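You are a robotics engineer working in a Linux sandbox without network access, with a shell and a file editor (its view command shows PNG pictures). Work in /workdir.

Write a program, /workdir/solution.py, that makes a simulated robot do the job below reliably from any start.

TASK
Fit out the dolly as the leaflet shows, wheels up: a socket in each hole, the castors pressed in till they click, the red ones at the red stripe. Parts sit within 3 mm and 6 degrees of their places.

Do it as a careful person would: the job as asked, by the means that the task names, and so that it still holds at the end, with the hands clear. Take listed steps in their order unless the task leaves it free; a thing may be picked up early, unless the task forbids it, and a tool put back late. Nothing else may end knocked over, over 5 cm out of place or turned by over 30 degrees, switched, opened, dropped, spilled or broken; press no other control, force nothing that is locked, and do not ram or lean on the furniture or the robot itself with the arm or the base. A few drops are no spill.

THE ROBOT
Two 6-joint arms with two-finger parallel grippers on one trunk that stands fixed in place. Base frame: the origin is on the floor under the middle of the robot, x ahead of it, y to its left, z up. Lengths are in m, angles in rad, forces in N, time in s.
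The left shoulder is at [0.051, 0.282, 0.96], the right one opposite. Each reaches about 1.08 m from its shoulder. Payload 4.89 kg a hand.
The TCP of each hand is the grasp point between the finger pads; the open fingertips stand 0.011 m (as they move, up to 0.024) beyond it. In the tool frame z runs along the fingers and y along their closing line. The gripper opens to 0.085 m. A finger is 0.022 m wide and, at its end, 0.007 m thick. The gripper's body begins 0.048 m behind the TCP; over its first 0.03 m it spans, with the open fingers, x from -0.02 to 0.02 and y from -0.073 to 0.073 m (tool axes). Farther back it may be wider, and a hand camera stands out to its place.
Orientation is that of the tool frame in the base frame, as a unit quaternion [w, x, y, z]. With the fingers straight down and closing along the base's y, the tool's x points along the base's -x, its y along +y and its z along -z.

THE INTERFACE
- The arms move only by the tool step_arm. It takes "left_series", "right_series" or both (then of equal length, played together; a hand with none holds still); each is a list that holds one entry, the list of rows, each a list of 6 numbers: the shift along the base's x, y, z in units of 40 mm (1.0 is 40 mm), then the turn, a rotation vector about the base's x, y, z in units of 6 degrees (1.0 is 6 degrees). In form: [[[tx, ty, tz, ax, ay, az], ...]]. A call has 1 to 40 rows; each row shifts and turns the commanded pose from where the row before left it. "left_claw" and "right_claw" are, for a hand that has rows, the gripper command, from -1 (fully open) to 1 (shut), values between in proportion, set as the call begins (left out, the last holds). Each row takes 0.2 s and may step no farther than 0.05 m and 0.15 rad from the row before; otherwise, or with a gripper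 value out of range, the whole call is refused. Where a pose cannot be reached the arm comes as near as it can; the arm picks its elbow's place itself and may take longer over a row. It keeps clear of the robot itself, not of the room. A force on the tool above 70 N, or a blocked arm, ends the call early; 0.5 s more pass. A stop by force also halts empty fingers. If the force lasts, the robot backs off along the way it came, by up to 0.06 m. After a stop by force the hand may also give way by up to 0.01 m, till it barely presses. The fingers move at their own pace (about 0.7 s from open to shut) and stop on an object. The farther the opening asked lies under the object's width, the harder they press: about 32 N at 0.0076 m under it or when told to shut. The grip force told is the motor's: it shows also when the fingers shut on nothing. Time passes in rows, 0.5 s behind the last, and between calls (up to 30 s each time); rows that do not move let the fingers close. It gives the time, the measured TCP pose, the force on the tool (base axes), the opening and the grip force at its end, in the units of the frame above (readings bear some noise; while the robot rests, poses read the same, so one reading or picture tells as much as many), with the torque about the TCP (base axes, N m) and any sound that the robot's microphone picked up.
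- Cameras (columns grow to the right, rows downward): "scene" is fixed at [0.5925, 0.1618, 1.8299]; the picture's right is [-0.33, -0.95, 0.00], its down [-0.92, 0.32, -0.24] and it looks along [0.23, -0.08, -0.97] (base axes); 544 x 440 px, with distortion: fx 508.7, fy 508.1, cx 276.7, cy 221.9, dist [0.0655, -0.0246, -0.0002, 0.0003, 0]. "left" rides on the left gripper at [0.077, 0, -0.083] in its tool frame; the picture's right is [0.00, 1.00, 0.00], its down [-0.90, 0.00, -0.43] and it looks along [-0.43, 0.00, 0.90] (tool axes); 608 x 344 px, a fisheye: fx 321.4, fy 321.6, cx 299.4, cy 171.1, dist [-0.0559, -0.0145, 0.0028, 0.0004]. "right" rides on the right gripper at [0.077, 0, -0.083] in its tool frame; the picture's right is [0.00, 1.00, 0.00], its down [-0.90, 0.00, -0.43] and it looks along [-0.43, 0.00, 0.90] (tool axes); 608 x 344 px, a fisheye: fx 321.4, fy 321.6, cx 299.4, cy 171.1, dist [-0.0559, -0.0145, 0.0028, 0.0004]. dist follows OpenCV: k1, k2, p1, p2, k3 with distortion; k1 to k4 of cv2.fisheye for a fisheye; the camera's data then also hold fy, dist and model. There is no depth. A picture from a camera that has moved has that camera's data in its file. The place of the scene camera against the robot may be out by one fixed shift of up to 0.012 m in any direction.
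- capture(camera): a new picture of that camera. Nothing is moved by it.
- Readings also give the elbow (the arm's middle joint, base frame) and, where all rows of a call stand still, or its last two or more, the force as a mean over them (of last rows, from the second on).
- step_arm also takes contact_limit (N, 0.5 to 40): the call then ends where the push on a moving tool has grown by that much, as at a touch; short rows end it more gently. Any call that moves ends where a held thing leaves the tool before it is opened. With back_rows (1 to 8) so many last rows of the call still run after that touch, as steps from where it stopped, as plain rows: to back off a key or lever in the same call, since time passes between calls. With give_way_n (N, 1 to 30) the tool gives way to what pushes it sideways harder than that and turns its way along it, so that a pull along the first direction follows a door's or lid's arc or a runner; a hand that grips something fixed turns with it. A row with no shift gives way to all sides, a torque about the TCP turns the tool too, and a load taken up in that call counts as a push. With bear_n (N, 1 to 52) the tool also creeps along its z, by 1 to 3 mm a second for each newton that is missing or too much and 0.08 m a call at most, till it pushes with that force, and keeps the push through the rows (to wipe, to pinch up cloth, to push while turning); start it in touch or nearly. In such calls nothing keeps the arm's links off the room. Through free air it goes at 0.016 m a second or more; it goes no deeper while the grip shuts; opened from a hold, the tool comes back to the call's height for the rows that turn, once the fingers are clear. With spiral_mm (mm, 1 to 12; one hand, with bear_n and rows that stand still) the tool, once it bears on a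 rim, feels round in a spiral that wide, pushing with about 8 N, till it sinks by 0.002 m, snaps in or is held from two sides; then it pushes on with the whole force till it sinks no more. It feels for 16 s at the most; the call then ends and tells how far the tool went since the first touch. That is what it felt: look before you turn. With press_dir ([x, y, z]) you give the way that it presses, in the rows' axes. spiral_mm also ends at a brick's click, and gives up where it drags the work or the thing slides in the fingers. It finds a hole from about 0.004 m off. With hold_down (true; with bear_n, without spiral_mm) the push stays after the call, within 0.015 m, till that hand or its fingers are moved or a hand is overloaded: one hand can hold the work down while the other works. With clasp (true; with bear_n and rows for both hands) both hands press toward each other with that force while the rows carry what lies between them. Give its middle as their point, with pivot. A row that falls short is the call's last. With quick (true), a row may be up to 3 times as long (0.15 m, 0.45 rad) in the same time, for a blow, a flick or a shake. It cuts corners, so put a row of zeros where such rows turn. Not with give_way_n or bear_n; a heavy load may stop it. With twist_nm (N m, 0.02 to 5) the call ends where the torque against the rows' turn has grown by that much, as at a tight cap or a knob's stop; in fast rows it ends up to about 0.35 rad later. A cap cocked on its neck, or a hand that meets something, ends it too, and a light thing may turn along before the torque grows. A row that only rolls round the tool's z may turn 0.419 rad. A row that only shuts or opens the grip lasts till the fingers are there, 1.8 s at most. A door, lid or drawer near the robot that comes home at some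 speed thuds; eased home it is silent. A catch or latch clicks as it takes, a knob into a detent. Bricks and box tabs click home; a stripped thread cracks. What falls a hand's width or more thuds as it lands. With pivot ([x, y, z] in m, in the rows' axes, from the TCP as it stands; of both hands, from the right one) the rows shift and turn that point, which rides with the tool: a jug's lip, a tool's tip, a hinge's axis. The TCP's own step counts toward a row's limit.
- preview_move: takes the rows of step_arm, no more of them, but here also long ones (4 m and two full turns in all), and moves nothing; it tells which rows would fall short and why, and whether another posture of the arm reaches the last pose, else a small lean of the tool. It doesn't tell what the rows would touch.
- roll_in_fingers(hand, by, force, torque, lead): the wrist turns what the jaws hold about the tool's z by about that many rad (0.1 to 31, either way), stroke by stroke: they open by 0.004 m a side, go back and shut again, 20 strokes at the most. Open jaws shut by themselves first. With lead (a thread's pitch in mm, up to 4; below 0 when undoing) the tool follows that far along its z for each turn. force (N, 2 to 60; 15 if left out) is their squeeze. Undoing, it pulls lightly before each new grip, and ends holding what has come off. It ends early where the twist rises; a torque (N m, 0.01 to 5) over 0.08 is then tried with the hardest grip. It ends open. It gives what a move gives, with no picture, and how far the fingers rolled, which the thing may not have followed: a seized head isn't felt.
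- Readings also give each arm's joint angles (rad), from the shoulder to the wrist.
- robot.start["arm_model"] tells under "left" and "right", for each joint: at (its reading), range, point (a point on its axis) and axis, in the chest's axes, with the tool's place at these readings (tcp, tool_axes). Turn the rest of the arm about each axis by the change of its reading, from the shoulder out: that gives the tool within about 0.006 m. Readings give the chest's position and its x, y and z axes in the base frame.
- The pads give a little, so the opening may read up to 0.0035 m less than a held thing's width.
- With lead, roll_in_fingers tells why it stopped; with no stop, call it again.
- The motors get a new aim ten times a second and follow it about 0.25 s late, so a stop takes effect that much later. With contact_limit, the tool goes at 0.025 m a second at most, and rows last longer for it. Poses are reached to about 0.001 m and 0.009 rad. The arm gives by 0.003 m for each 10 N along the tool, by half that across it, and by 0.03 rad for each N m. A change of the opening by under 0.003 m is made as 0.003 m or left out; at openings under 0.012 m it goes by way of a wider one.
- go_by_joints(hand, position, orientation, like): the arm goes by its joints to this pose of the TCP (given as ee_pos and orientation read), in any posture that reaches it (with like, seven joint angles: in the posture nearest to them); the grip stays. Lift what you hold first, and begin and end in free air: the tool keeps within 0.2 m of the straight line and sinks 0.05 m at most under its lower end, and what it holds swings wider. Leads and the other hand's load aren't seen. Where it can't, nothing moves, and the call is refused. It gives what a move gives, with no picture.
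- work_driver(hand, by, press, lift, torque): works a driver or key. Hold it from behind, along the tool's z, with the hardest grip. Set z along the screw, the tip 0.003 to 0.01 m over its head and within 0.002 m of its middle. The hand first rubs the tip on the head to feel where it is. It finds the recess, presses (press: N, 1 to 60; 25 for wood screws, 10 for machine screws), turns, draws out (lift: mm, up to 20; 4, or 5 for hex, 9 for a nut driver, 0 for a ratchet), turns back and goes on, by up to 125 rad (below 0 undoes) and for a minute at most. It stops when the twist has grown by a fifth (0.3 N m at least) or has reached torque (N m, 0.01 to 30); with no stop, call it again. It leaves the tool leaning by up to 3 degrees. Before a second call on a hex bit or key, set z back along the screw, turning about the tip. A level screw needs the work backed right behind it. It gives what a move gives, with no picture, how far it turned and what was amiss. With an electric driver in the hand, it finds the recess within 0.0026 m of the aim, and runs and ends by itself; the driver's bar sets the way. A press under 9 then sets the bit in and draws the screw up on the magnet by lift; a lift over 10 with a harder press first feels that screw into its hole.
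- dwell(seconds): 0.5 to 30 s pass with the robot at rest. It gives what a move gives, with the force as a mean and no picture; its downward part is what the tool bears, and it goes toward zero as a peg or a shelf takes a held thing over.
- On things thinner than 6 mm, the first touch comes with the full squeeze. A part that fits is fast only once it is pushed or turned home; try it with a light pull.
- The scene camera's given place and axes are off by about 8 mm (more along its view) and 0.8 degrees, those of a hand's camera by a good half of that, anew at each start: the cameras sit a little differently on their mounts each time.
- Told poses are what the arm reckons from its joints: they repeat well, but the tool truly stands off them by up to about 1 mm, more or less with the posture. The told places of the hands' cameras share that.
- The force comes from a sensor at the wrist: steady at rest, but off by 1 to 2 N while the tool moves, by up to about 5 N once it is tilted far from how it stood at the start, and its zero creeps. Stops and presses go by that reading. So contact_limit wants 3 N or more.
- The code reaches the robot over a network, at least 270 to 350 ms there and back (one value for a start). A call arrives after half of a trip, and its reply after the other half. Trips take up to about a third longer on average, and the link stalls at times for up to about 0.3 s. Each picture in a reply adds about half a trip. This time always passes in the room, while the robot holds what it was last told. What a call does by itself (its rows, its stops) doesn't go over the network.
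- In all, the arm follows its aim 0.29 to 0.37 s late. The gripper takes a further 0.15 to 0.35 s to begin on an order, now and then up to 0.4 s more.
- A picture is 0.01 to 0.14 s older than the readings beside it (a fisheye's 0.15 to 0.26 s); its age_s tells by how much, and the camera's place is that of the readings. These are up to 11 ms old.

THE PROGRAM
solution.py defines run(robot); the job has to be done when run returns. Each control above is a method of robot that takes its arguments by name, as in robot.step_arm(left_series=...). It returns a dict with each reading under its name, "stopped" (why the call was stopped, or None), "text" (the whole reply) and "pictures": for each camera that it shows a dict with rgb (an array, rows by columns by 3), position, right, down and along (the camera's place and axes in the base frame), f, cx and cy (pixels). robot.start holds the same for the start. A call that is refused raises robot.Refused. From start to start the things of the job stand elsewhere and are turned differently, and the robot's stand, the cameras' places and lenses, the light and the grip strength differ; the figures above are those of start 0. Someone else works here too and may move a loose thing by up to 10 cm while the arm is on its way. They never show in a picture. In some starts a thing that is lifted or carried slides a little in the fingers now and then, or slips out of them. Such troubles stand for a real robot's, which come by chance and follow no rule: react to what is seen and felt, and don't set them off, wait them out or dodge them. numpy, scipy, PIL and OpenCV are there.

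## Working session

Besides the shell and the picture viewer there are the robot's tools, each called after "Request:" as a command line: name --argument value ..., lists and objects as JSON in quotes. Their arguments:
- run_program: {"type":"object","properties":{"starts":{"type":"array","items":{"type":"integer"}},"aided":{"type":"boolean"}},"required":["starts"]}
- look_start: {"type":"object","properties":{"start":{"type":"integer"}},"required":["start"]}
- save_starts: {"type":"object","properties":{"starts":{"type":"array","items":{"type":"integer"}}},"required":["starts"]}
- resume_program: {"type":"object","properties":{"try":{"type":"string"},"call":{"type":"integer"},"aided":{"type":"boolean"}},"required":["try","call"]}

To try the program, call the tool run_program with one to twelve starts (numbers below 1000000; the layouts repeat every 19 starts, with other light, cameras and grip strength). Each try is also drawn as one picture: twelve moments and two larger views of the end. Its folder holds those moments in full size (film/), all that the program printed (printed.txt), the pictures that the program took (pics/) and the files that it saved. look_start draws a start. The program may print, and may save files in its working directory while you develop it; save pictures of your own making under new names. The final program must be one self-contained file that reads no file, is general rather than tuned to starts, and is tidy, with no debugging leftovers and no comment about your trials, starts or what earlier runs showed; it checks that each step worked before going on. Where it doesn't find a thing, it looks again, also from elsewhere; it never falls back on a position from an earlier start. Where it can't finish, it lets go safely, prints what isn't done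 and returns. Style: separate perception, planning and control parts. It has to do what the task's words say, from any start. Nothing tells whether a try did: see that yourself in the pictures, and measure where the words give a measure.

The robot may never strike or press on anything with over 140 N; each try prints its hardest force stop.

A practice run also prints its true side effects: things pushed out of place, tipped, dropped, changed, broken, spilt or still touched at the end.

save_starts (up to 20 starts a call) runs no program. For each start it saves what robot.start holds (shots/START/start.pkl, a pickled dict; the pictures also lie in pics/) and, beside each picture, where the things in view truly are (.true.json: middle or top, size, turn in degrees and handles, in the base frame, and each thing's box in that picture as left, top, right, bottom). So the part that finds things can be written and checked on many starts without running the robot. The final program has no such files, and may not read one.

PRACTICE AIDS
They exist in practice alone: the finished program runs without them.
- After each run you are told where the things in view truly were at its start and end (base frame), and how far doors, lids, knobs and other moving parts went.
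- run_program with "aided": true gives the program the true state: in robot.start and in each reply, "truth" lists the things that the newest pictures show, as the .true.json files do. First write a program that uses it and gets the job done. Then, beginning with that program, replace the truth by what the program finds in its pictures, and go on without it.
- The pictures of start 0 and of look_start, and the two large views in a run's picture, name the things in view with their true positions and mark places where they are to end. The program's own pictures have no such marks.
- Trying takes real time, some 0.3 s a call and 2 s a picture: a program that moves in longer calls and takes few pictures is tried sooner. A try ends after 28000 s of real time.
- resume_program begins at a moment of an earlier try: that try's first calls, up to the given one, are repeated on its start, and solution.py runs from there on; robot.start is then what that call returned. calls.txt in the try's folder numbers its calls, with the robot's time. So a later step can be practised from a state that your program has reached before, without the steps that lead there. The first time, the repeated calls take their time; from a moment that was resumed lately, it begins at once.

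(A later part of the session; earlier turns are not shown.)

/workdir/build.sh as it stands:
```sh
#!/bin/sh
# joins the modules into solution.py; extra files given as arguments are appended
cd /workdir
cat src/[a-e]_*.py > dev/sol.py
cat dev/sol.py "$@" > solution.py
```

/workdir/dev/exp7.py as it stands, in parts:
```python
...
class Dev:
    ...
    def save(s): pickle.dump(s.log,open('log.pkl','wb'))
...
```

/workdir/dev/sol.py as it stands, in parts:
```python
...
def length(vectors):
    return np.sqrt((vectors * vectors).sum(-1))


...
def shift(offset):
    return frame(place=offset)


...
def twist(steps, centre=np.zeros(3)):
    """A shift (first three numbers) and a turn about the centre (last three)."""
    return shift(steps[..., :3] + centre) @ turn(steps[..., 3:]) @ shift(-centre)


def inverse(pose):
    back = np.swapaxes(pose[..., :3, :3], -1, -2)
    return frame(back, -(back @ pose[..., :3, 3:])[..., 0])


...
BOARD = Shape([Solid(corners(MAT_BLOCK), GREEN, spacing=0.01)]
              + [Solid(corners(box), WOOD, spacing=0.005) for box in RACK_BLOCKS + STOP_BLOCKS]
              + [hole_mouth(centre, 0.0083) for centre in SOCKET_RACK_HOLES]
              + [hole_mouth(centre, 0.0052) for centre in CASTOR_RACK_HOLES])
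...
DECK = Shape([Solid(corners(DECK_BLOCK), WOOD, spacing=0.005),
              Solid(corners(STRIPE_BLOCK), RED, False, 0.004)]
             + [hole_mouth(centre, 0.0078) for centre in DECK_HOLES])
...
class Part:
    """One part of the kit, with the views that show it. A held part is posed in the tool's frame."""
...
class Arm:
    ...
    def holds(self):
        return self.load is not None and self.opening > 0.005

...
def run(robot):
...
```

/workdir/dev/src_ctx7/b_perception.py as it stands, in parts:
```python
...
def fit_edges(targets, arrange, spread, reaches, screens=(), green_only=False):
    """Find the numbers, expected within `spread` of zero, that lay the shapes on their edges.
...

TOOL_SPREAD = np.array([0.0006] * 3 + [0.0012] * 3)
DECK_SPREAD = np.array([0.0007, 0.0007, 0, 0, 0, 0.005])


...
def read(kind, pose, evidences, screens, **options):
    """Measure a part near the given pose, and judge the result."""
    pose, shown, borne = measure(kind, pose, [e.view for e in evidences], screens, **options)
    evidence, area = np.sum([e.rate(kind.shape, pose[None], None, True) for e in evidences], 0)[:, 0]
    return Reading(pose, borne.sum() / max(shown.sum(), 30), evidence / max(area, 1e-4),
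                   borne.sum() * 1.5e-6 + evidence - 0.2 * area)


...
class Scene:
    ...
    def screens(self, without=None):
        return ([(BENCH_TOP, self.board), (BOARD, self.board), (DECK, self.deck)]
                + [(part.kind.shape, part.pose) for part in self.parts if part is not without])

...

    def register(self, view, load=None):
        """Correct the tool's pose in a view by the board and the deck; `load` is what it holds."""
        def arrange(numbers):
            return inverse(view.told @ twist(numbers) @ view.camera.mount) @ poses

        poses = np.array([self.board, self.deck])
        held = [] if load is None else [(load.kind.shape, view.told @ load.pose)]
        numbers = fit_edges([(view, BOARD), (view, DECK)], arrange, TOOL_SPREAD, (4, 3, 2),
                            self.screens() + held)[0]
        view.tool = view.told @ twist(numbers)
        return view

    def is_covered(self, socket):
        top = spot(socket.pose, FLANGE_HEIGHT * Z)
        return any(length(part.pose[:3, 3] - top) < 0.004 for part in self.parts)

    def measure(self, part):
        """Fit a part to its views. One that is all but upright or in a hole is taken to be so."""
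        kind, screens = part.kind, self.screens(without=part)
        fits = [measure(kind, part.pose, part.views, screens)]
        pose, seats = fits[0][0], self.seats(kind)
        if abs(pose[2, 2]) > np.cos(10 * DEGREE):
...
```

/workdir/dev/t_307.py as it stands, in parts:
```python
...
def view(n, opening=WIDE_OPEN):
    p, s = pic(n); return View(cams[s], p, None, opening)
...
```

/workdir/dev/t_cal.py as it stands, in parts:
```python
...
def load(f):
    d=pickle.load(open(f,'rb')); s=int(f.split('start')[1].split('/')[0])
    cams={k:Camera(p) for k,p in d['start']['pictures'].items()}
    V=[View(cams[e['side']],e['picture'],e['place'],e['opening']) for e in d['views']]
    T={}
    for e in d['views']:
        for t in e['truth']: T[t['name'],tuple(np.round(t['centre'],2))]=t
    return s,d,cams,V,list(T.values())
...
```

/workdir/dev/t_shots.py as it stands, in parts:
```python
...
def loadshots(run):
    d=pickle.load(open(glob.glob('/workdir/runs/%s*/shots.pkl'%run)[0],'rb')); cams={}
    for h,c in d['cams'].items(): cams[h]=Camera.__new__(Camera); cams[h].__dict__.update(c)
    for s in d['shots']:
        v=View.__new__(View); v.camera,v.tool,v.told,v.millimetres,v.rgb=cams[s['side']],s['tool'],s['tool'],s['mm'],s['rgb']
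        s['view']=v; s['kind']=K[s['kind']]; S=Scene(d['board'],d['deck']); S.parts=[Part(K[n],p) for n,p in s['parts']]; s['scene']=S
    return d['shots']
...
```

```bash
cd /workdir/dev && python3 - <<'EOF'
import pickle, numpy as np
rows = pickle.load(open('reg2.pkl','rb'))
for wide in ('A15','B15','B30','multi'):
  for margin in (0.01, 0.02, 0.04):
    out=[]
    for size in (1,2.5,4):
        e=np.array([(r['res'][size,wide] if r['res'][size,wide][1] > r['res'][size,'old'][1]+margin else r['res'][size,'old'])[0] for r in rows])
        out.append('%.2f/%d/%d'%(np.median(e),(e>1).sum(),(e>2).sum()))
    print(wide, margin, *out)
for r in rows:
    for size in (1,2.5,4):
        if r['res'][size,'A15'][0]>1: print(r['run'], r['call'], r['tag'], r['shown'], '%.2f'%r['sup'], size, {n:np.round(r['res'][size,n][:2],2).tolist() for n in ('old','A15','multi')})
EOF
```

```text
A15 0.01 0.15/0/0 0.22/2/2 0.17/4/3
A15 0.02 0.15/0/0 0.25/6/2 0.25/5/3
A15 0.04 0.15/0/0 0.27/9/2 0.30/7/3
B15 0.01 0.14/0/0 0.21/1/1 0.14/3/2
B15 0.02 0.14/0/0 0.24/2/1 0.16/3/2
B15 0.04 0.15/0/0 0.26/6/2 0.24/6/3
B30 0.01 0.14/0/0 0.21/1/1 0.13/2/2
B30 0.02 0.14/0/0 0.24/2/1 0.16/2/2
B30 0.04 0.15/0/0 0.27/6/2 0.21/5/3
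multi 0.01 0.14/1/0 0.21/0/0 0.14/3/1
multi 0.02 0.14/0/0 0.25/2/1 0.17/3/1
multi 0.04 0.15/0/0 0.26/5/1 0.23/6/2
030_start162 223 held [44 64] 0.82 2.5 {'old': [2.5, 0.8], 'A15': [2.5, 0.82], 'multi': [0.17, 0.82]}
030_start164 164 held [169  80] 0.68 2.5 {'old': [2.47, 0.68], 'A15': [1.22, 0.68], 'multi': [0.75, 0.72]}
030_start164 164 held [169  80] 0.68 4 {'old': [4.99, 0.32], 'A15': [4.35, 0.4], 'multi': [1.28, 0.73]}
034_start172 257 held [186 223] 0.79 4 {'old': [3.61, 0.68], 'A15': [2.71, 0.67], 'multi': [0.04, 0.79]}
034_start175 167 held [47 47] 0.88 4 {'old': [3.13, 0.56], 'A15': [1.22, 0.88], 'multi': [0.09, 0.89]}
036_start307 158 confirm [420 246] 0.73 4 {'old': [2.48, 0.69], 'A15': [1.16, 0.7], 'multi': [0.29, 0.72]}
```

```bash
cd /workdir && python3 - <<'EOF'
p='src/b_perception.py'; s=open(p).read()
old=s[s.index('    def register(self, view, load=None):'):s.index('    def is_covered(self, socket):')]
new='''    def register(self, view, load=None):
        """Correct the tool's pose in a view by the board and the deck; `load` is what it holds.

        A fit that strays far from the told pose is taken only if the picture bears it out better.
        """
        def fit(tool, spread, reaches):
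            def arrange(numbers):
                return inverse(tool @ twist(numbers) @ view.camera.mount) @ poses

            numbers, shown, borne = fit_edges([(view, BOARD), (view, DECK)], arrange, spread, reaches,
                                              self.screens() + held)
            return tool @ twist(numbers), borne.sum() / (shown.sum() + 1)

        poses = np.array([self.board, self.deck])
        held = [] if load is None else [(load.kind.shape, view.told @ load.pose)]
        near, near_support = fit(view.told, TOOL_SPREAD, (4, 3, 2))
        far, far_support = fit(fit(view.told, STRAY_SPREAD, (14, 10, 7, 4))[0], TOOL_SPREAD, (3, 2))
        view.tool = far if far_support > near_support + 0.015 else near
        return view

'''
s=s.replace(old,new)
s=s.replace('TOOL_SPREAD = np.array([0.0006] * 3 + [0.0012] * 3)\n','TOOL_SPREAD = np.array([0.0006] * 3 + [0.0012] * 3)\nSTRAY_SPREAD = np.array([0.003] * 3 + [0.0012] * 3)\n')
open(p,'w').write(s)
EOF
./build.sh && python3 dev/t_307.py | tail -17
cat > dev/t_reg3.py <<'EOF'
from t_reg import *
def job(run):
    rng = np.random.default_rng(int(run[-3:]) + 5); rows = []
    for s in list(loadshots(run))[2::4]:
        v, scene = s['view'], s['scene']; tool0 = v.tool
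        load = Part(s['kind'], inverse(tool0) @ (s['before'] if s['after'] is None else s['after'])) if s['tag'] == 'held' else None
        ref = scene.register(v, load).tool; row = [length((ref - tool0)[:3, 3]) * 1000]
        for size in (0.7, 1.5, 2.5, 4):
            a = rng.uniform(0, 6.28); off = size / 1000 * np.array([np.cos(a), np.sin(a), rng.normal() * 0.25])
            v.tool = v.told = shift(off) @ ref @ twist(np.r_[0, 0, 0, rng.normal(size=3) * 0.001])
            row.append(length((scene.register(v, load).tool - ref)[:3, 3]) * 1000)
        if row[0] > 1 or row[1] > 1: print(run, s['call'], s['tag'], np.round(row, 1))
        rows.append(row)
    return rows
if __name__ == '__main__':
    runs = sorted(os.path.dirname(f).split('/')[-1] for f in glob.glob('/workdir/runs/0[23][03467]_*/shots.pkl'))[-45:]
    with Pool(2) as pool: e = np.array(sum(pool.map(job, runs), []))
    print(len(e), np.median(e, 0).round(2), (e > 1).sum(0), (e > 2).sum(0))
EOF
cd dev && time OMP_NUM_THREADS=1 python3 t_reg3.py
```

```text
reg [ 0.073  -2.4841 -0.0402]
True [ 0.8356 -0.2515  0.7727] [-0.0002  0.0001  1.    ]
load [ 0.6825  0.608  25.469 ] [-0.1703 -0.0031 -0.9854]
066 reg [ 0.3047 -2.661  -0.1355] [ 0.0169 -0.0427  0.0327]
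    held [ 0.4079  0.7205 25.2385] [-0.1641 -0.0026 -0.9864] world [ 0.8357 -0.2515  0.8179] [-0.0032 -0.005   1.    ] told [ 0.8354 -0.2488  0.818 ]
070 reg [ 1.3806 -3.0746 -0.3949] [ 0.0859 -0.0719  0.1125]
    held [ 0.4502  0.7529 25.2248] [-0.1637 -0.0024 -0.9865] world [ 0.8728 -0.1101  0.8137] [-0.0009 -0.0068  1.    ] told [ 0.8713 -0.107   0.8141]
122 reg [ 1.1227 -3.0152 -0.0819] [ 0.062  -0.082   0.0952]
    held [ 0.6149  0.7634 25.1621] [-0.191  -0.0022 -0.9816] world [ 0.8686 -0.1129  0.8135] [0.0097 0.0256 0.9996] told [ 0.8675 -0.1099  0.8136]
124 reg [ 1.1126 -2.9875 -0.0889] [ 0.0602 -0.0837  0.0932]
    held [ 0.6538  0.7798 25.1234] [-0.196  -0.0021 -0.9806] world [ 0.8686 -0.1129  0.8136] [0.012  0.0301 0.9995] told [ 0.8674 -0.1099  0.8136]
174 reg [ 0.689  -3.1851  0.1309] [ 0.0481 -0.1167  0.0981]
    held [ 0.7918  0.8007 25.0804] [-0.2245 -0.0024 -0.9745] world [ 0.8682 -0.1128  0.8134] [0.0098 0.026  0.9996] told [ 0.8674 -0.1096  0.8132]
176 reg [ 0.7814 -3.1722  0.0964] [ 0.0538 -0.1154  0.0981]
    held [ 0.858   0.8286 25.0125] [-0.2326 -0.0029 -0.9726] world [ 0.8681 -0.1128  0.8134] [0.0142 0.0329 0.9994] told [ 0.8673 -0.1096  0.8133]
227 reg [ 0.4717 -3.1202 -0.0759] [ 0.0734 -0.1185  0.0536]
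    held [ 0.9574  0.7899 25.0143] [-0.2592 -0.0037 -0.9658] world [ 0.8679 -0.1131  0.813 ] [0.0172 0.0243 0.9996] told [ 0.8674 -0.11    0.813 ]
026_start142 208 confirm [1.6 0.3 0.4 0.2 0.2]
026_start144 140 held [1.2 0.4 0.4 0.3 0.3]
034_start171 272 confirm [1.3 0.6 0.3 0.2 0.2]
034_start173 187 held [0.1 1.3 1.2 0.3 1.1]
496 [0.1  0.14 0.2  0.24 0.21] [ 3  1  8 10 15] [0 0 0 3 6]
real	2m4.058s
user	3m53.471s
sys	0m1.576s
```

```bash
cd /workdir && ./build.sh && cp solution.py dev/final_v2.py && md5sum solution.py && awk 'length > 110' solution.py | wc -l && tail -12 solution.py
```

```text
6eae1e5564997aa654682aa3acbeab9b  solution.py
0
            arm.feel_to(arm.pose @ shift(-0.05 * Z), 10)
        arm.load = None


def run(robot):
    job = Job(robot)
    try:
        job.do()
    except (Impasse, robot.Refused) as reason:
        print(f"Stopping: {reason}.")
    finally:
        job.finish()
```

Request:
run_program --starts '[312,313,314,315,316,317,318,319,320,321,322,326]'

```text
start 312: the program ran to its end; ended at 711 s after 254 calls; force stops 0; side effects: none; picture: runs/038_start312/film.png
truly, at the start (base frame, m): castor socket middle [0.845, 0.265, 0.767], turned -90.0 degrees; castor socket middle [0.709, 0.259, 0.767], turned -92.0 degrees; castor socket middle [0.845, -0.165, 0.767], turned -90.0 degrees; castor socket middle [0.775, -0.213, 0.767], turned -179.0 degrees; grey castor middle [0.845, 0.349, 0.801], turned -90.0 degrees; grey castor middle [0.69, 0.347, 0.768], turned 145.0 degrees; red braked castor middle [0.845, -0.289, 0.794], turned 37.0 degrees; red braked castor middle [0.671, -0.231, 0.767], turned 147.0 degrees; dolly deck middle [0.805, 0.05, 0.766], turned -90.0 degrees
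truly, at the end (base frame, m): castor socket middle [0.871, 0.158, 0.774], turned -8.0 degrees; castor socket middle [0.739, 0.158, 0.774], turned 82.0 degrees; castor socket middle [0.871, -0.058, 0.774], turned -38.0 degrees; castor socket middle [0.739, -0.058, 0.774], turned -117.0 degrees; grey castor middle [0.871, 0.147, 0.809], turned -89.0 degrees; grey castor middle [0.739, 0.147, 0.809], turned -89.0 degrees; red braked castor middle [0.871, -0.075, 0.809], turned -90.0 degrees; red braked castor middle [0.739, -0.075, 0.809], turned -88.0 degrees

start 313: the program ran to its end; ended at 666 s after 239 calls; force stops 0; side effects: none; picture: runs/038_start313/film.png
truly, at the start (base frame, m): castor socket middle [0.845, 0.215, 0.767], turned -90.0 degrees; castor socket middle [0.656, 0.165, 0.767], turned 171.0 degrees; castor socket middle [0.908, -0.298, 0.767], turned 101.0 degrees; castor socket middle [0.762, -0.274, 0.767], turned 53.0 degrees; grey castor middle [0.845, 0.299, 0.801], turned -90.0 degrees; grey castor middle [0.755, 0.299, 0.801], turned -90.0 degrees; red braked castor middle [0.897, -0.354, 0.767], turned 58.0 degrees; red braked castor middle [0.766, -0.398, 0.767], turned 16.0 degrees; dolly deck middle [0.805, 0.0, 0.766], turned -90.0 degrees
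truly, at the end (base frame, m): castor socket middle [0.871, 0.108, 0.774], turned -20.0 degrees; castor socket middle [0.739, 0.108, 0.774], turned 176.0 degrees; castor socket middle [0.871, -0.108, 0.774], turned 105.0 degrees; castor socket middle [0.739, -0.108, 0.774], turned 2.0 degrees; grey castor middle [0.871, 0.097, 0.809], turned -90.0 degrees; grey castor middle [0.739, 0.097, 0.809], turned -89.0 degrees; red braked castor middle [0.739, -0.125, 0.809], turned -90.0 degrees; red braked castor middle [0.871, -0.125, 0.809], turned -89.0 degrees

start 314: the program ran to its end; ended at 821 s after 288 calls; force stops 0; side effects: none; picture: runs/038_start314/film.png
truly, at the start (base frame, m): castor socket middle [0.945, 0.315, 0.767], turned -90.0 degrees; castor socket middle [0.766, 0.254, 0.767], turned 70.0 degrees; castor socket middle [0.855, -0.085, 0.767], turned -28.0 degrees; castor socket middle [0.821, -0.148, 0.767], turned -90.0 degrees; grey castor middle [0.945, 0.399, 0.801], turned -90.0 degrees; grey castor middle [0.774, 0.384, 0.768], turned 75.0 degrees; red braked castor middle [0.949, -0.275, 0.767], turned -135.0 degrees; red braked castor middle [0.762, -0.268, 0.767], turned 7.0 degrees
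truly, at the end (base frame, m): castor socket middle [0.971, 0.208, 0.774], turned -137.0 degrees; castor socket middle [0.971, -0.008, 0.774], turned -74.0 degrees; castor socket middle [0.839, -0.008, 0.774], turned 15.0 degrees; grey castor middle [0.971, 0.197, 0.809], turned -90.0 degrees; grey castor middle [0.839, 0.197, 0.809], turned -90.0 degrees; red braked castor middle [0.839, -0.025, 0.809], turned -90.0 degrees; red braked castor middle [0.971, -0.025, 0.809], turned -88.0 degrees
Looking again: the red castor has left the fingers.

start 315: the program ran to its end; ended at 825 s after 285 calls; force stops 0; side effects: none; picture: runs/038_start315/film.png
truly, at the start (base frame, m): castor socket middle [0.829, 0.125, 0.767], turned 71.0 degrees; castor socket middle [0.673, 0.141, 0.767], turned 105.0 degrees; castor socket middle [0.845, -0.299, 0.767], turned -114.0 degrees; castor socket middle [0.757, -0.298, 0.767], turned 104.0 degrees; grey castor middle [0.792, 0.322, 0.768], turned 93.0 degrees; grey castor middle [0.762, 0.216, 0.768], turned 68.0 degrees; red braked castor middle [0.909, -0.381, 0.767], turned -26.0 degrees; red braked castor middle [0.742, -0.365, 0.798], turned 74.0 degrees; dolly deck middle [0.805, -0.05, 0.766], turned -90.0 degrees; green work board middle [0.805, -0.05, 0.761], turned -90.0 degrees
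truly, at the end (base frame, m): castor socket middle [0.871, 0.058, 0.774], turned 180.0 degrees; castor socket middle [0.739, 0.058, 0.774], turned -36.0 degrees; castor socket middle [0.871, -0.158, 0.774], turned -31.0 degrees; castor socket middle [0.739, -0.158, 0.774], turned -104.0 degrees; grey castor middle [0.871, 0.047, 0.809], turned -91.0 degrees; grey castor middle [0.739, 0.047, 0.809], turned -90.0 degrees; red braked castor middle [0.74, -0.175, 0.809], turned -88.0 degrees; red braked castor middle [0.872, -0.175, 0.809], turned -89.0 degrees
Looking again: the red castor has left the fingers.

start 316: the program ran to its end; ended at 836 s after 285 calls; force stops 0; side effects: none; picture: runs/038_start316/film.png
truly, at the start (base frame, m): castor socket middle [0.845, 0.165, 0.767], turned -90.0 degrees; castor socket middle [0.663, 0.116, 0.767], turned -58.0 degrees; castor socket middle [0.936, -0.281, 0.767], turned -77.0 degrees; castor socket middle [0.738, -0.227, 0.767], turned 142.0 degrees; grey castor middle [0.845, 0.249, 0.801], turned -90.0 degrees; grey castor middle [0.736, 0.2, 0.771], turned -101.0 degrees; red braked castor middle [0.905, -0.353, 0.767], turned 135.0 degrees; red braked castor middle [0.805, -0.432, 0.767], turned 144.0 degrees; dolly deck middle [0.805, -0.05, 0.766], turned -90.0 degrees
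truly, at the end (base frame, m): castor socket middle [0.871, 0.058, 0.774], turned -171.0 degrees; castor socket middle [0.739, 0.058, 0.774], turned 111.0 degrees; castor socket middle [0.739, -0.159, 0.774], turned -136.0 degrees; castor socket middle [0.871, -0.158, 0.774], turned -106.0 degrees; grey castor middle [0.871, 0.047, 0.809], turned -90.0 degrees; grey castor middle [0.739, 0.047, 0.809], turned -91.0 degrees; red braked castor middle [0.739, -0.175, 0.809], turned -90.0 degrees; red braked castor middle [0.871, -0.175, 0.809], turned -89.0 degrees
Looking again: the grey castor has left the fingers.
Looking again: the grey castor is not where it was.

start 317: the program ran to its end; ended at 735 s after 267 calls; force stops 0; side effects: none; picture: runs/038_start317/film.png
truly, at the start (base frame, m): castor socket middle [0.818, 0.233, 0.767], turned -142.0 degrees; castor socket middle [0.699, 0.232, 0.767], turned -54.0 degrees; castor socket middle [0.79, -0.212, 0.767], turned 5.0 degrees; castor socket middle [0.705, -0.215, 0.767], turned -95.0 degrees; grey castor middle [0.845, 0.349, 0.801], turned -90.0 degrees; grey castor middle [0.696, 0.409, 0.768], turned 139.0 degrees; red braked castor middle [0.894, -0.337, 0.767], turned 102.0 degrees; red braked castor middle [0.725, -0.349, 0.767], turned -129.0 degrees; dolly deck middle [0.805, 0.05, 0.766], turned -90.0 degrees; green work board middle [0.805, 0.05, 0.761], turned -90.0 degrees
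truly, at the end (base frame, m): castor socket middle [0.871, 0.158, 0.774], turned 43.0 degrees; castor socket middle [0.739, 0.159, 0.774], turned 72.0 degrees; castor socket middle [0.871, -0.058, 0.774], turned 135.0 degrees; castor socket middle [0.739, -0.057, 0.774], turned -165.0 degrees; grey castor middle [0.871, 0.147, 0.809], turned -89.0 degrees; grey castor middle [0.739, 0.147, 0.809], turned -91.0 degrees; red braked castor middle [0.74, -0.075, 0.809], turned -87.0 degrees; red braked castor middle [0.871, -0.075, 0.809], turned -90.0 degrees

start 318: the program ran to its end; ended at 843 s after 299 calls; force stops 0; side effects: none; picture: runs/038_start318/film.png
truly, at the start (base frame, m): castor socket middle [0.845, 0.265, 0.767], turned -90.0 degrees; castor socket middle [0.755, 0.265, 0.767], turned -90.0 degrees; castor socket middle [0.842, -0.124, 0.767], turned 179.0 degrees; castor socket middle [0.695, -0.188, 0.767], turned -167.0 degrees; grey castor middle [0.768, 0.305, 0.777], turned -141.0 degrees; grey castor middle [0.722, 0.405, 0.768], turned -90.0 degrees; red braked castor middle [0.929, -0.222, 0.767], turned -63.0 degrees; red braked castor middle [0.732, -0.331, 0.767], turned 141.0 degrees
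truly, at the end (base frame, m): castor socket middle [0.871, 0.157, 0.774], turned 165.0 degrees; castor socket middle [0.739, 0.158, 0.774], turned -78.0 degrees; castor socket middle [0.739, -0.058, 0.774], turned -101.0 degrees; castor socket middle [0.871, -0.058, 0.774], turned 15.0 degrees; grey castor middle [0.739, 0.147, 0.809], turned -90.0 degrees; grey castor middle [0.871, 0.147, 0.809], turned -90.0 degrees; red braked castor middle [0.871, -0.075, 0.809], turned -90.0 degrees; red braked castor middle [0.739, -0.075, 0.809], turned -90.0 degrees
Looking again: the fingers did not shut on the socket as they should.

start 319: the program ran to its end; ended at 747 s after 268 calls; force stops 0; side effects: none; picture: runs/038_start319/film.png
truly, at the start (base frame, m): castor socket middle [0.865, 0.179, 0.767], turned 39.0 degrees; castor socket middle [0.717, 0.205, 0.767], turned 20.0 degrees; castor socket middle [0.95, -0.173, 0.767], turned -179.0 degrees; castor socket middle [0.763, -0.185, 0.763], turned -179.0 degrees; grey castor middle [0.895, 0.299, 0.801], turned -90.0 degrees; grey castor middle [0.816, 0.373, 0.768], turned 115.0 degrees; red braked castor middle [0.969, -0.273, 0.767], turned 2.0 degrees; red braked castor middle [0.764, -0.246, 0.778], turned 4.0 degrees
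truly, at the end (base frame, m): castor socket middle [0.921, 0.108, 0.774], turned 106.0 degrees; castor socket middle [0.789, 0.109, 0.774], turned 158.0 degrees; castor socket middle [0.921, -0.108, 0.774], turned 128.0 degrees; castor socket middle [0.789, -0.107, 0.774], turned -13.0 degrees; grey castor middle [0.921, 0.097, 0.809], turned -89.0 degrees; grey castor middle [0.789, 0.097, 0.809], turned -89.0 degrees; red braked castor middle [0.789, -0.125, 0.809], turned -90.0 degrees; red braked castor middle [0.921, -0.125, 0.809], turned -91.0 degrees

start 320: the program ran to its end; ended at 632 s after 233 calls; force stops 0; side effects: none; picture: runs/038_start320/film.png
truly, at the start (base frame, m): castor socket middle [0.825, 0.231, 0.767], turned 126.0 degrees; castor socket middle [0.675, 0.273, 0.767], turned 67.0 degrees; castor socket middle [0.873, -0.224, 0.767], turned -40.0 degrees; castor socket middle [0.681, -0.213, 0.767], turned -127.0 degrees; grey castor middle [0.845, 0.349, 0.801], turned -90.0 degrees; grey castor middle [0.667, 0.337, 0.768], turned 116.0 degrees; red braked castor middle [0.848, -0.283, 0.794], turned 56.0 degrees; red braked castor middle [0.75, -0.305, 0.767], turned 27.0 degrees; dolly deck middle [0.805, 0.05, 0.766], turned -90.0 degrees; green work board middle [0.805, 0.05, 0.761], turned -90.0 degrees
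truly, at the end (base frame, m): castor socket middle [0.871, 0.158, 0.774], turned -46.0 degrees; castor socket middle [0.739, 0.158, 0.774], turned -149.0 degrees; castor socket middle [0.871, -0.058, 0.774], turned -78.0 degrees; castor socket middle [0.739, -0.058, 0.774], turned -111.0 degrees; grey castor middle [0.871, 0.147, 0.809], turned -89.0 degrees; grey castor middle [0.74, 0.147, 0.809], turned -88.0 degrees; red braked castor middle [0.871, -0.075, 0.809], turned -91.0 degrees; red braked castor middle [0.74, -0.075, 0.809], turned -90.0 degrees

start 321: the program ran to its end; ended at 740 s after 259 calls; force stops 0; side effects: none; picture: runs/038_start321/film.png
truly, at the start (base frame, m): castor socket middle [0.845, 0.365, 0.767], turned -90.0 degrees; castor socket middle [0.745, 0.331, 0.767], turned 33.0 degrees; castor socket middle [0.814, -0.098, 0.767], turned -172.0 degrees; castor socket middle [0.714, -0.078, 0.767], turned 83.0 degrees; grey castor middle [0.845, 0.449, 0.801], turned -90.0 degrees; grey castor middle [0.699, 0.432, 0.768], turned 20.0 degrees; red braked castor middle [0.907, -0.18, 0.767], turned 98.0 degrees; red braked castor middle [0.726, -0.217, 0.767], turned 80.0 degrees; dolly deck middle [0.805, 0.15, 0.766], turned -90.0 degrees; green work board middle [0.805, 0.15, 0.761], turned -90.0 degrees
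truly, at the end (base frame, m): castor socket middle [0.871, 0.257, 0.774], turned -143.0 degrees; castor socket middle [0.739, 0.258, 0.774], turned 72.0 degrees; castor socket middle [0.871, 0.041, 0.774], turned -165.0 degrees; castor socket middle [0.739, 0.041, 0.774], turned 161.0 degrees; grey castor middle [0.872, 0.246, 0.809], turned -90.0 degrees; grey castor middle [0.74, 0.246, 0.809], turned -89.0 degrees; red braked castor middle [0.739, 0.024, 0.809], turned -90.0 degrees; red braked castor middle [0.872, 0.024, 0.809], turned -89.0 degrees

start 322: the program ran to its end; ended at 768 s after 267 calls; force stops 0; side effects: none; picture: runs/038_start322/film.png
truly, at the start (base frame, m): castor socket middle [0.845, 0.265, 0.767], turned -90.0 degrees; castor socket middle [0.662, 0.25, 0.767], turned 180.0 degrees; castor socket middle [0.897, -0.233, 0.767], turned 70.0 degrees; castor socket middle [0.76, -0.207, 0.767], turned 93.0 degrees; grey castor middle [0.845, 0.349, 0.801], turned -90.0 degrees; grey castor middle [0.696, 0.334, 0.768], turned 165.0 degrees; red braked castor middle [0.764, -0.313, 0.767], turned 144.0 degrees; red braked castor middle [0.677, -0.285, 0.767], turned 128.0 degrees
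truly, at the end (base frame, m): castor socket middle [0.871, 0.158, 0.774], turned 59.0 degrees; castor socket middle [0.739, 0.158, 0.774], turned -11.0 degrees; castor socket middle [0.871, -0.058, 0.774], turned 98.0 degrees; castor socket middle [0.739, -0.058, 0.774], turned -101.0 degrees; grey castor middle [0.871, 0.147, 0.809], turned -90.0 degrees; grey castor middle [0.739, 0.147, 0.809], turned -90.0 degrees; red braked castor middle [0.871, -0.075, 0.809], turned -89.0 degrees; red braked castor middle [0.739, -0.075, 0.809], turned -90.0 degrees
Looking again: the fingers did not shut on the socket as they should.

start 326: the program ran to its end; ended at 718 s after 260 calls; force stops 0; side effects: none; picture: runs/038_start326/film.png
truly, at the start (base frame, m): castor socket middle [0.845, 0.215, 0.767], turned -90.0 degrees; castor socket middle [0.716, 0.195, 0.767], turned 109.0 degrees; castor socket middle [0.836, -0.252, 0.767], turned 58.0 degrees; castor socket middle [0.701, -0.254, 0.767], turned -18.0 degrees; grey castor middle [0.845, 0.299, 0.801], turned -90.0 degrees; grey castor middle [0.765, 0.354, 0.768], turned -115.0 degrees; red braked castor middle [0.949, -0.31, 0.767], turned -34.0 degrees; red braked castor middle [0.789, -0.383, 0.767], turned -174.0 degrees
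truly, at the end (base frame, m): castor socket middle [0.871, 0.108, 0.774], turned -47.0 degrees; castor socket middle [0.739, 0.108, 0.774], turned 37.0 degrees; castor socket middle [0.871, -0.109, 0.774], turned 120.0 degrees; castor socket middle [0.739, -0.108, 0.774], turned -179.0 degrees; grey castor middle [0.871, 0.097, 0.809], turned -90.0 degrees; grey castor middle [0.739, 0.097, 0.809], turned -90.0 degrees; red braked castor middle [0.871, -0.125, 0.809], turned -89.0 degrees; red braked castor middle [0.739, -0.125, 0.809], turned -89.0 degrees
```

```bash
cd /workdir && python3 - <<'EOF'
from PIL import Image, ImageDraw
import glob
runs=sorted(glob.glob('runs/038_*'))
W=Image.new('RGB',(4*400,3*324))
for i,r in enumerate(runs):
    fs=sorted(glob.glob(r+'/film/*'))
    if i==0: print([f.split('/')[-1] for f in fs])
    im=Image.open(r+'/film.png').convert('RGB').crop((72,600,567,1000)).resize((400,324))
    ImageDraw.Draw(im).text((4,4),r[-3:],fill=(255,0,0)); W.paste(im,(i%4*400,i//4*324))
W.save('dev/end038.png')
ps=sorted(glob.glob('runs/038_start314/pics/*.png'))[-6:]
W=Image.new('RGB',(608*2,344*3))
for i,p in enumerate(ps): W.paste(Image.open(p).convert('RGB'),(i%2*608,i//2*344))
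W.save('dev/end314.png')
EOF
```

```text
['00_0s.png', '01_32s.png', '02_63s.png', '03_110s.png', '04_151s.png', '05_190s.png', '06_240s.png', '07_303s.png', '08_377s.png', '09_470s.png', '10_587s.png', '11_711s.png']
```

View /workdir/dev/end038.png

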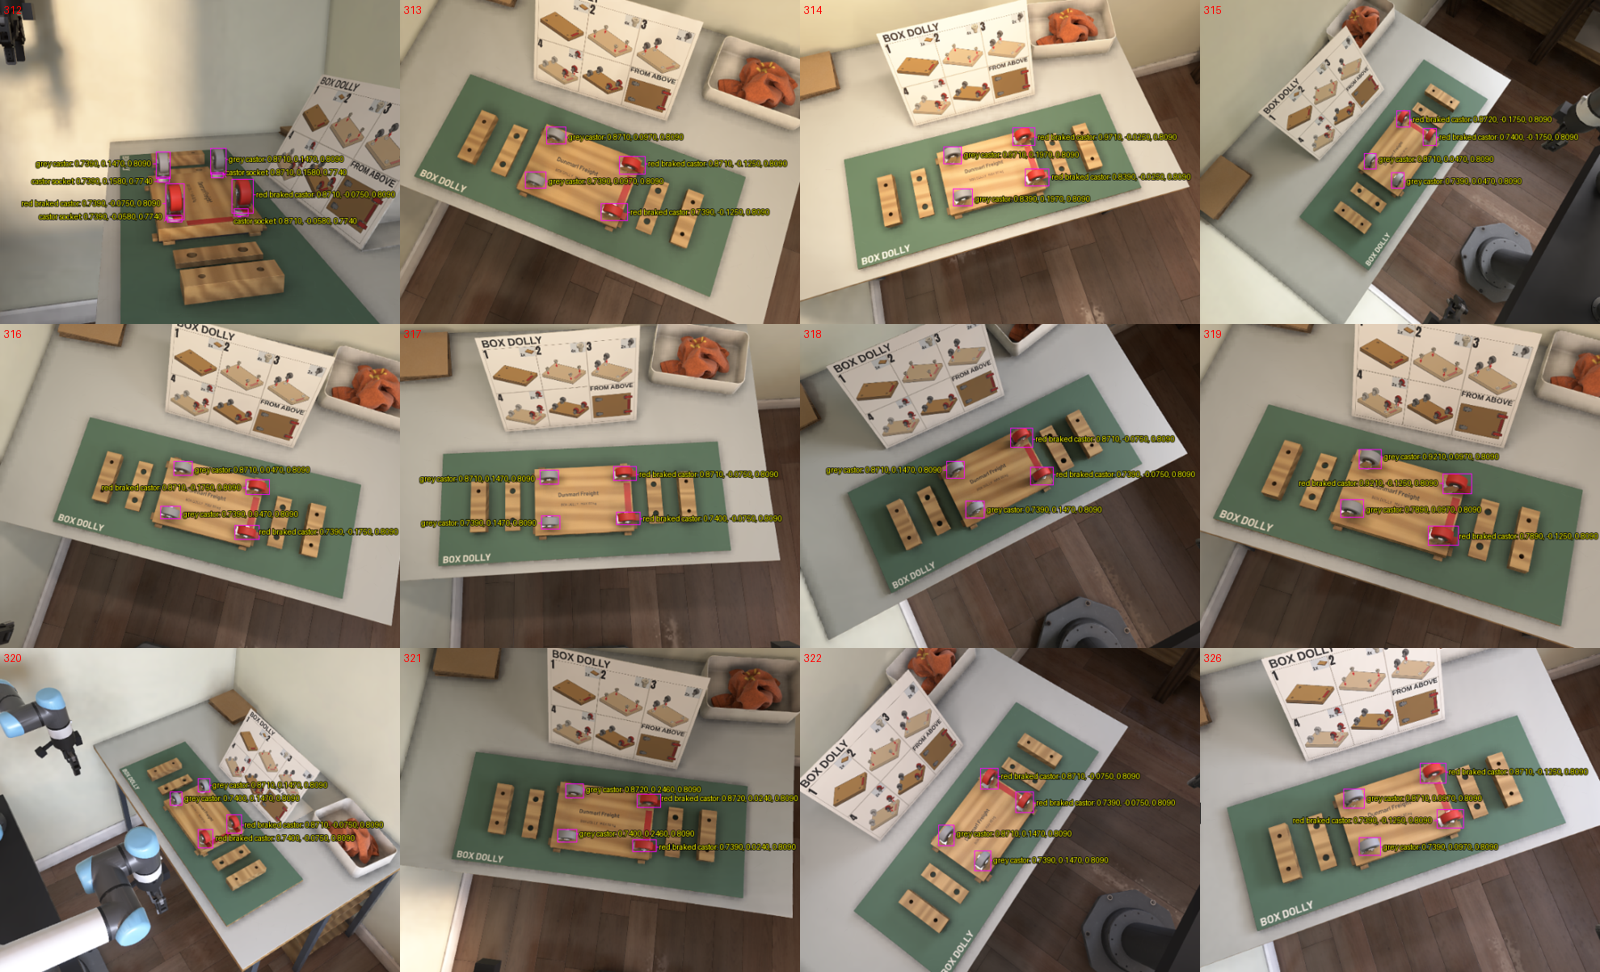

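View /workdir/dev/end314.png

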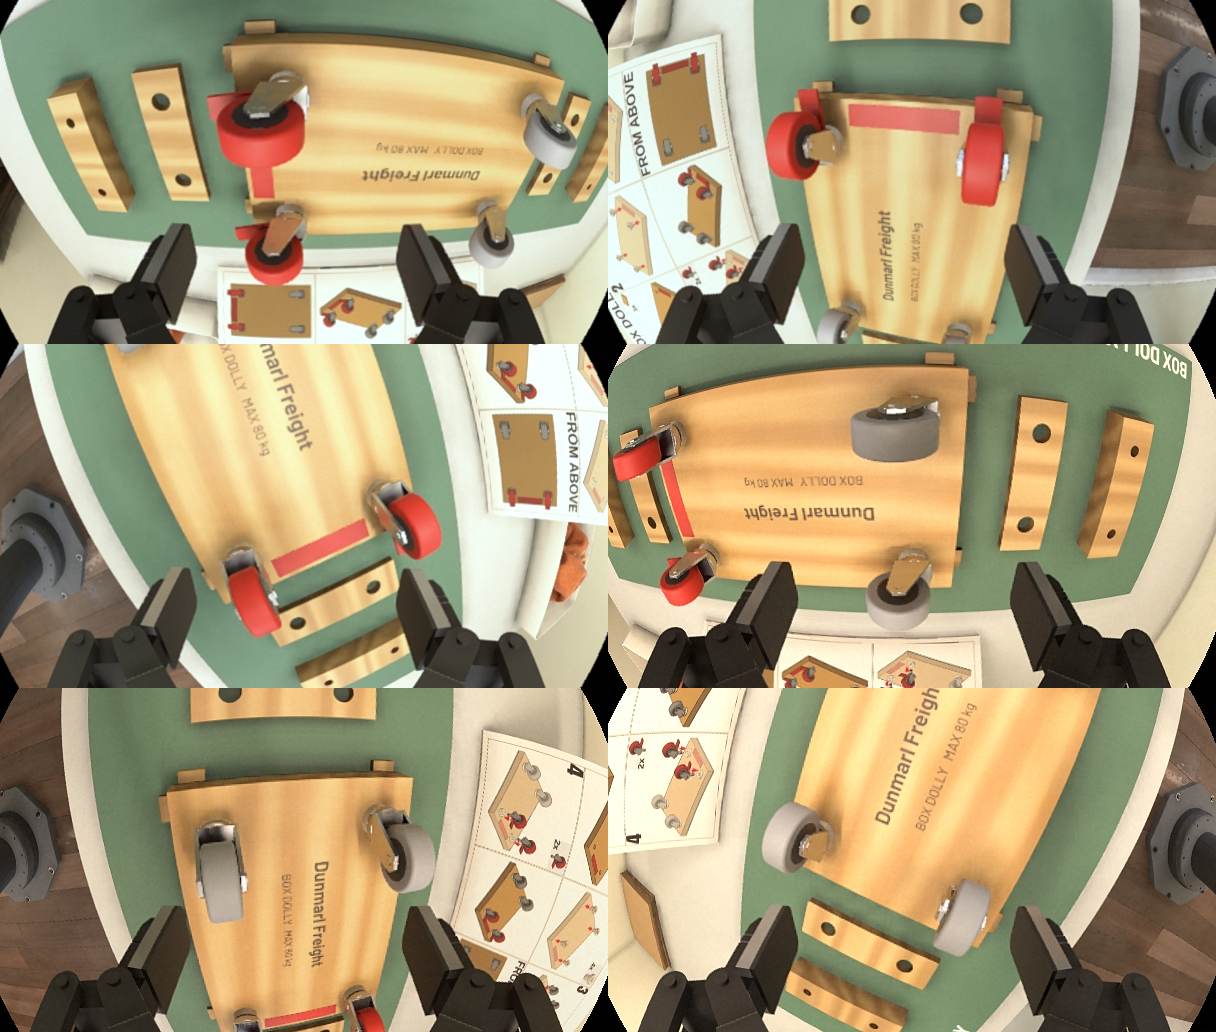

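```bash
cd /workdir && md5sum solution.py dev/final_v2.py runs/038_start312/solution.py && grep -nE "open\(|pickle|truth|imwrite|\.save\(|TRACE|start [0-9]" solution.py; grep -n "^import\|^from" solution.py; grep -n "print(" solution.py; python3 -m py_compile solution.py && echo compiled
```

```text
6eae1e5564997aa654682aa3acbeab9b  solution.py
6eae1e5564997aa654682aa3acbeab9b  dev/final_v2.py
6eae1e5564997aa654682aa3acbeab9b  runs/038_start312/solution.py
12:from dataclasses import dataclass, field
13:from functools import cached_property, lru_cache
14:from itertools import product
16:import cv2
17:import numpy as np
18:from scipy.spatial import ConvexHull, cKDTree
19:from scipy.spatial.transform import Rotation
1817:                print(f"Looking again: {setback}.")
1824:                print(f"Searching the whole bench: {impasse}.")
1835:                print(f"Not done: {step.kind.name} {step.index + 1} of {step.kind.count}.")
2226:        print(f"Stopping: {reason}.")
compiled
```

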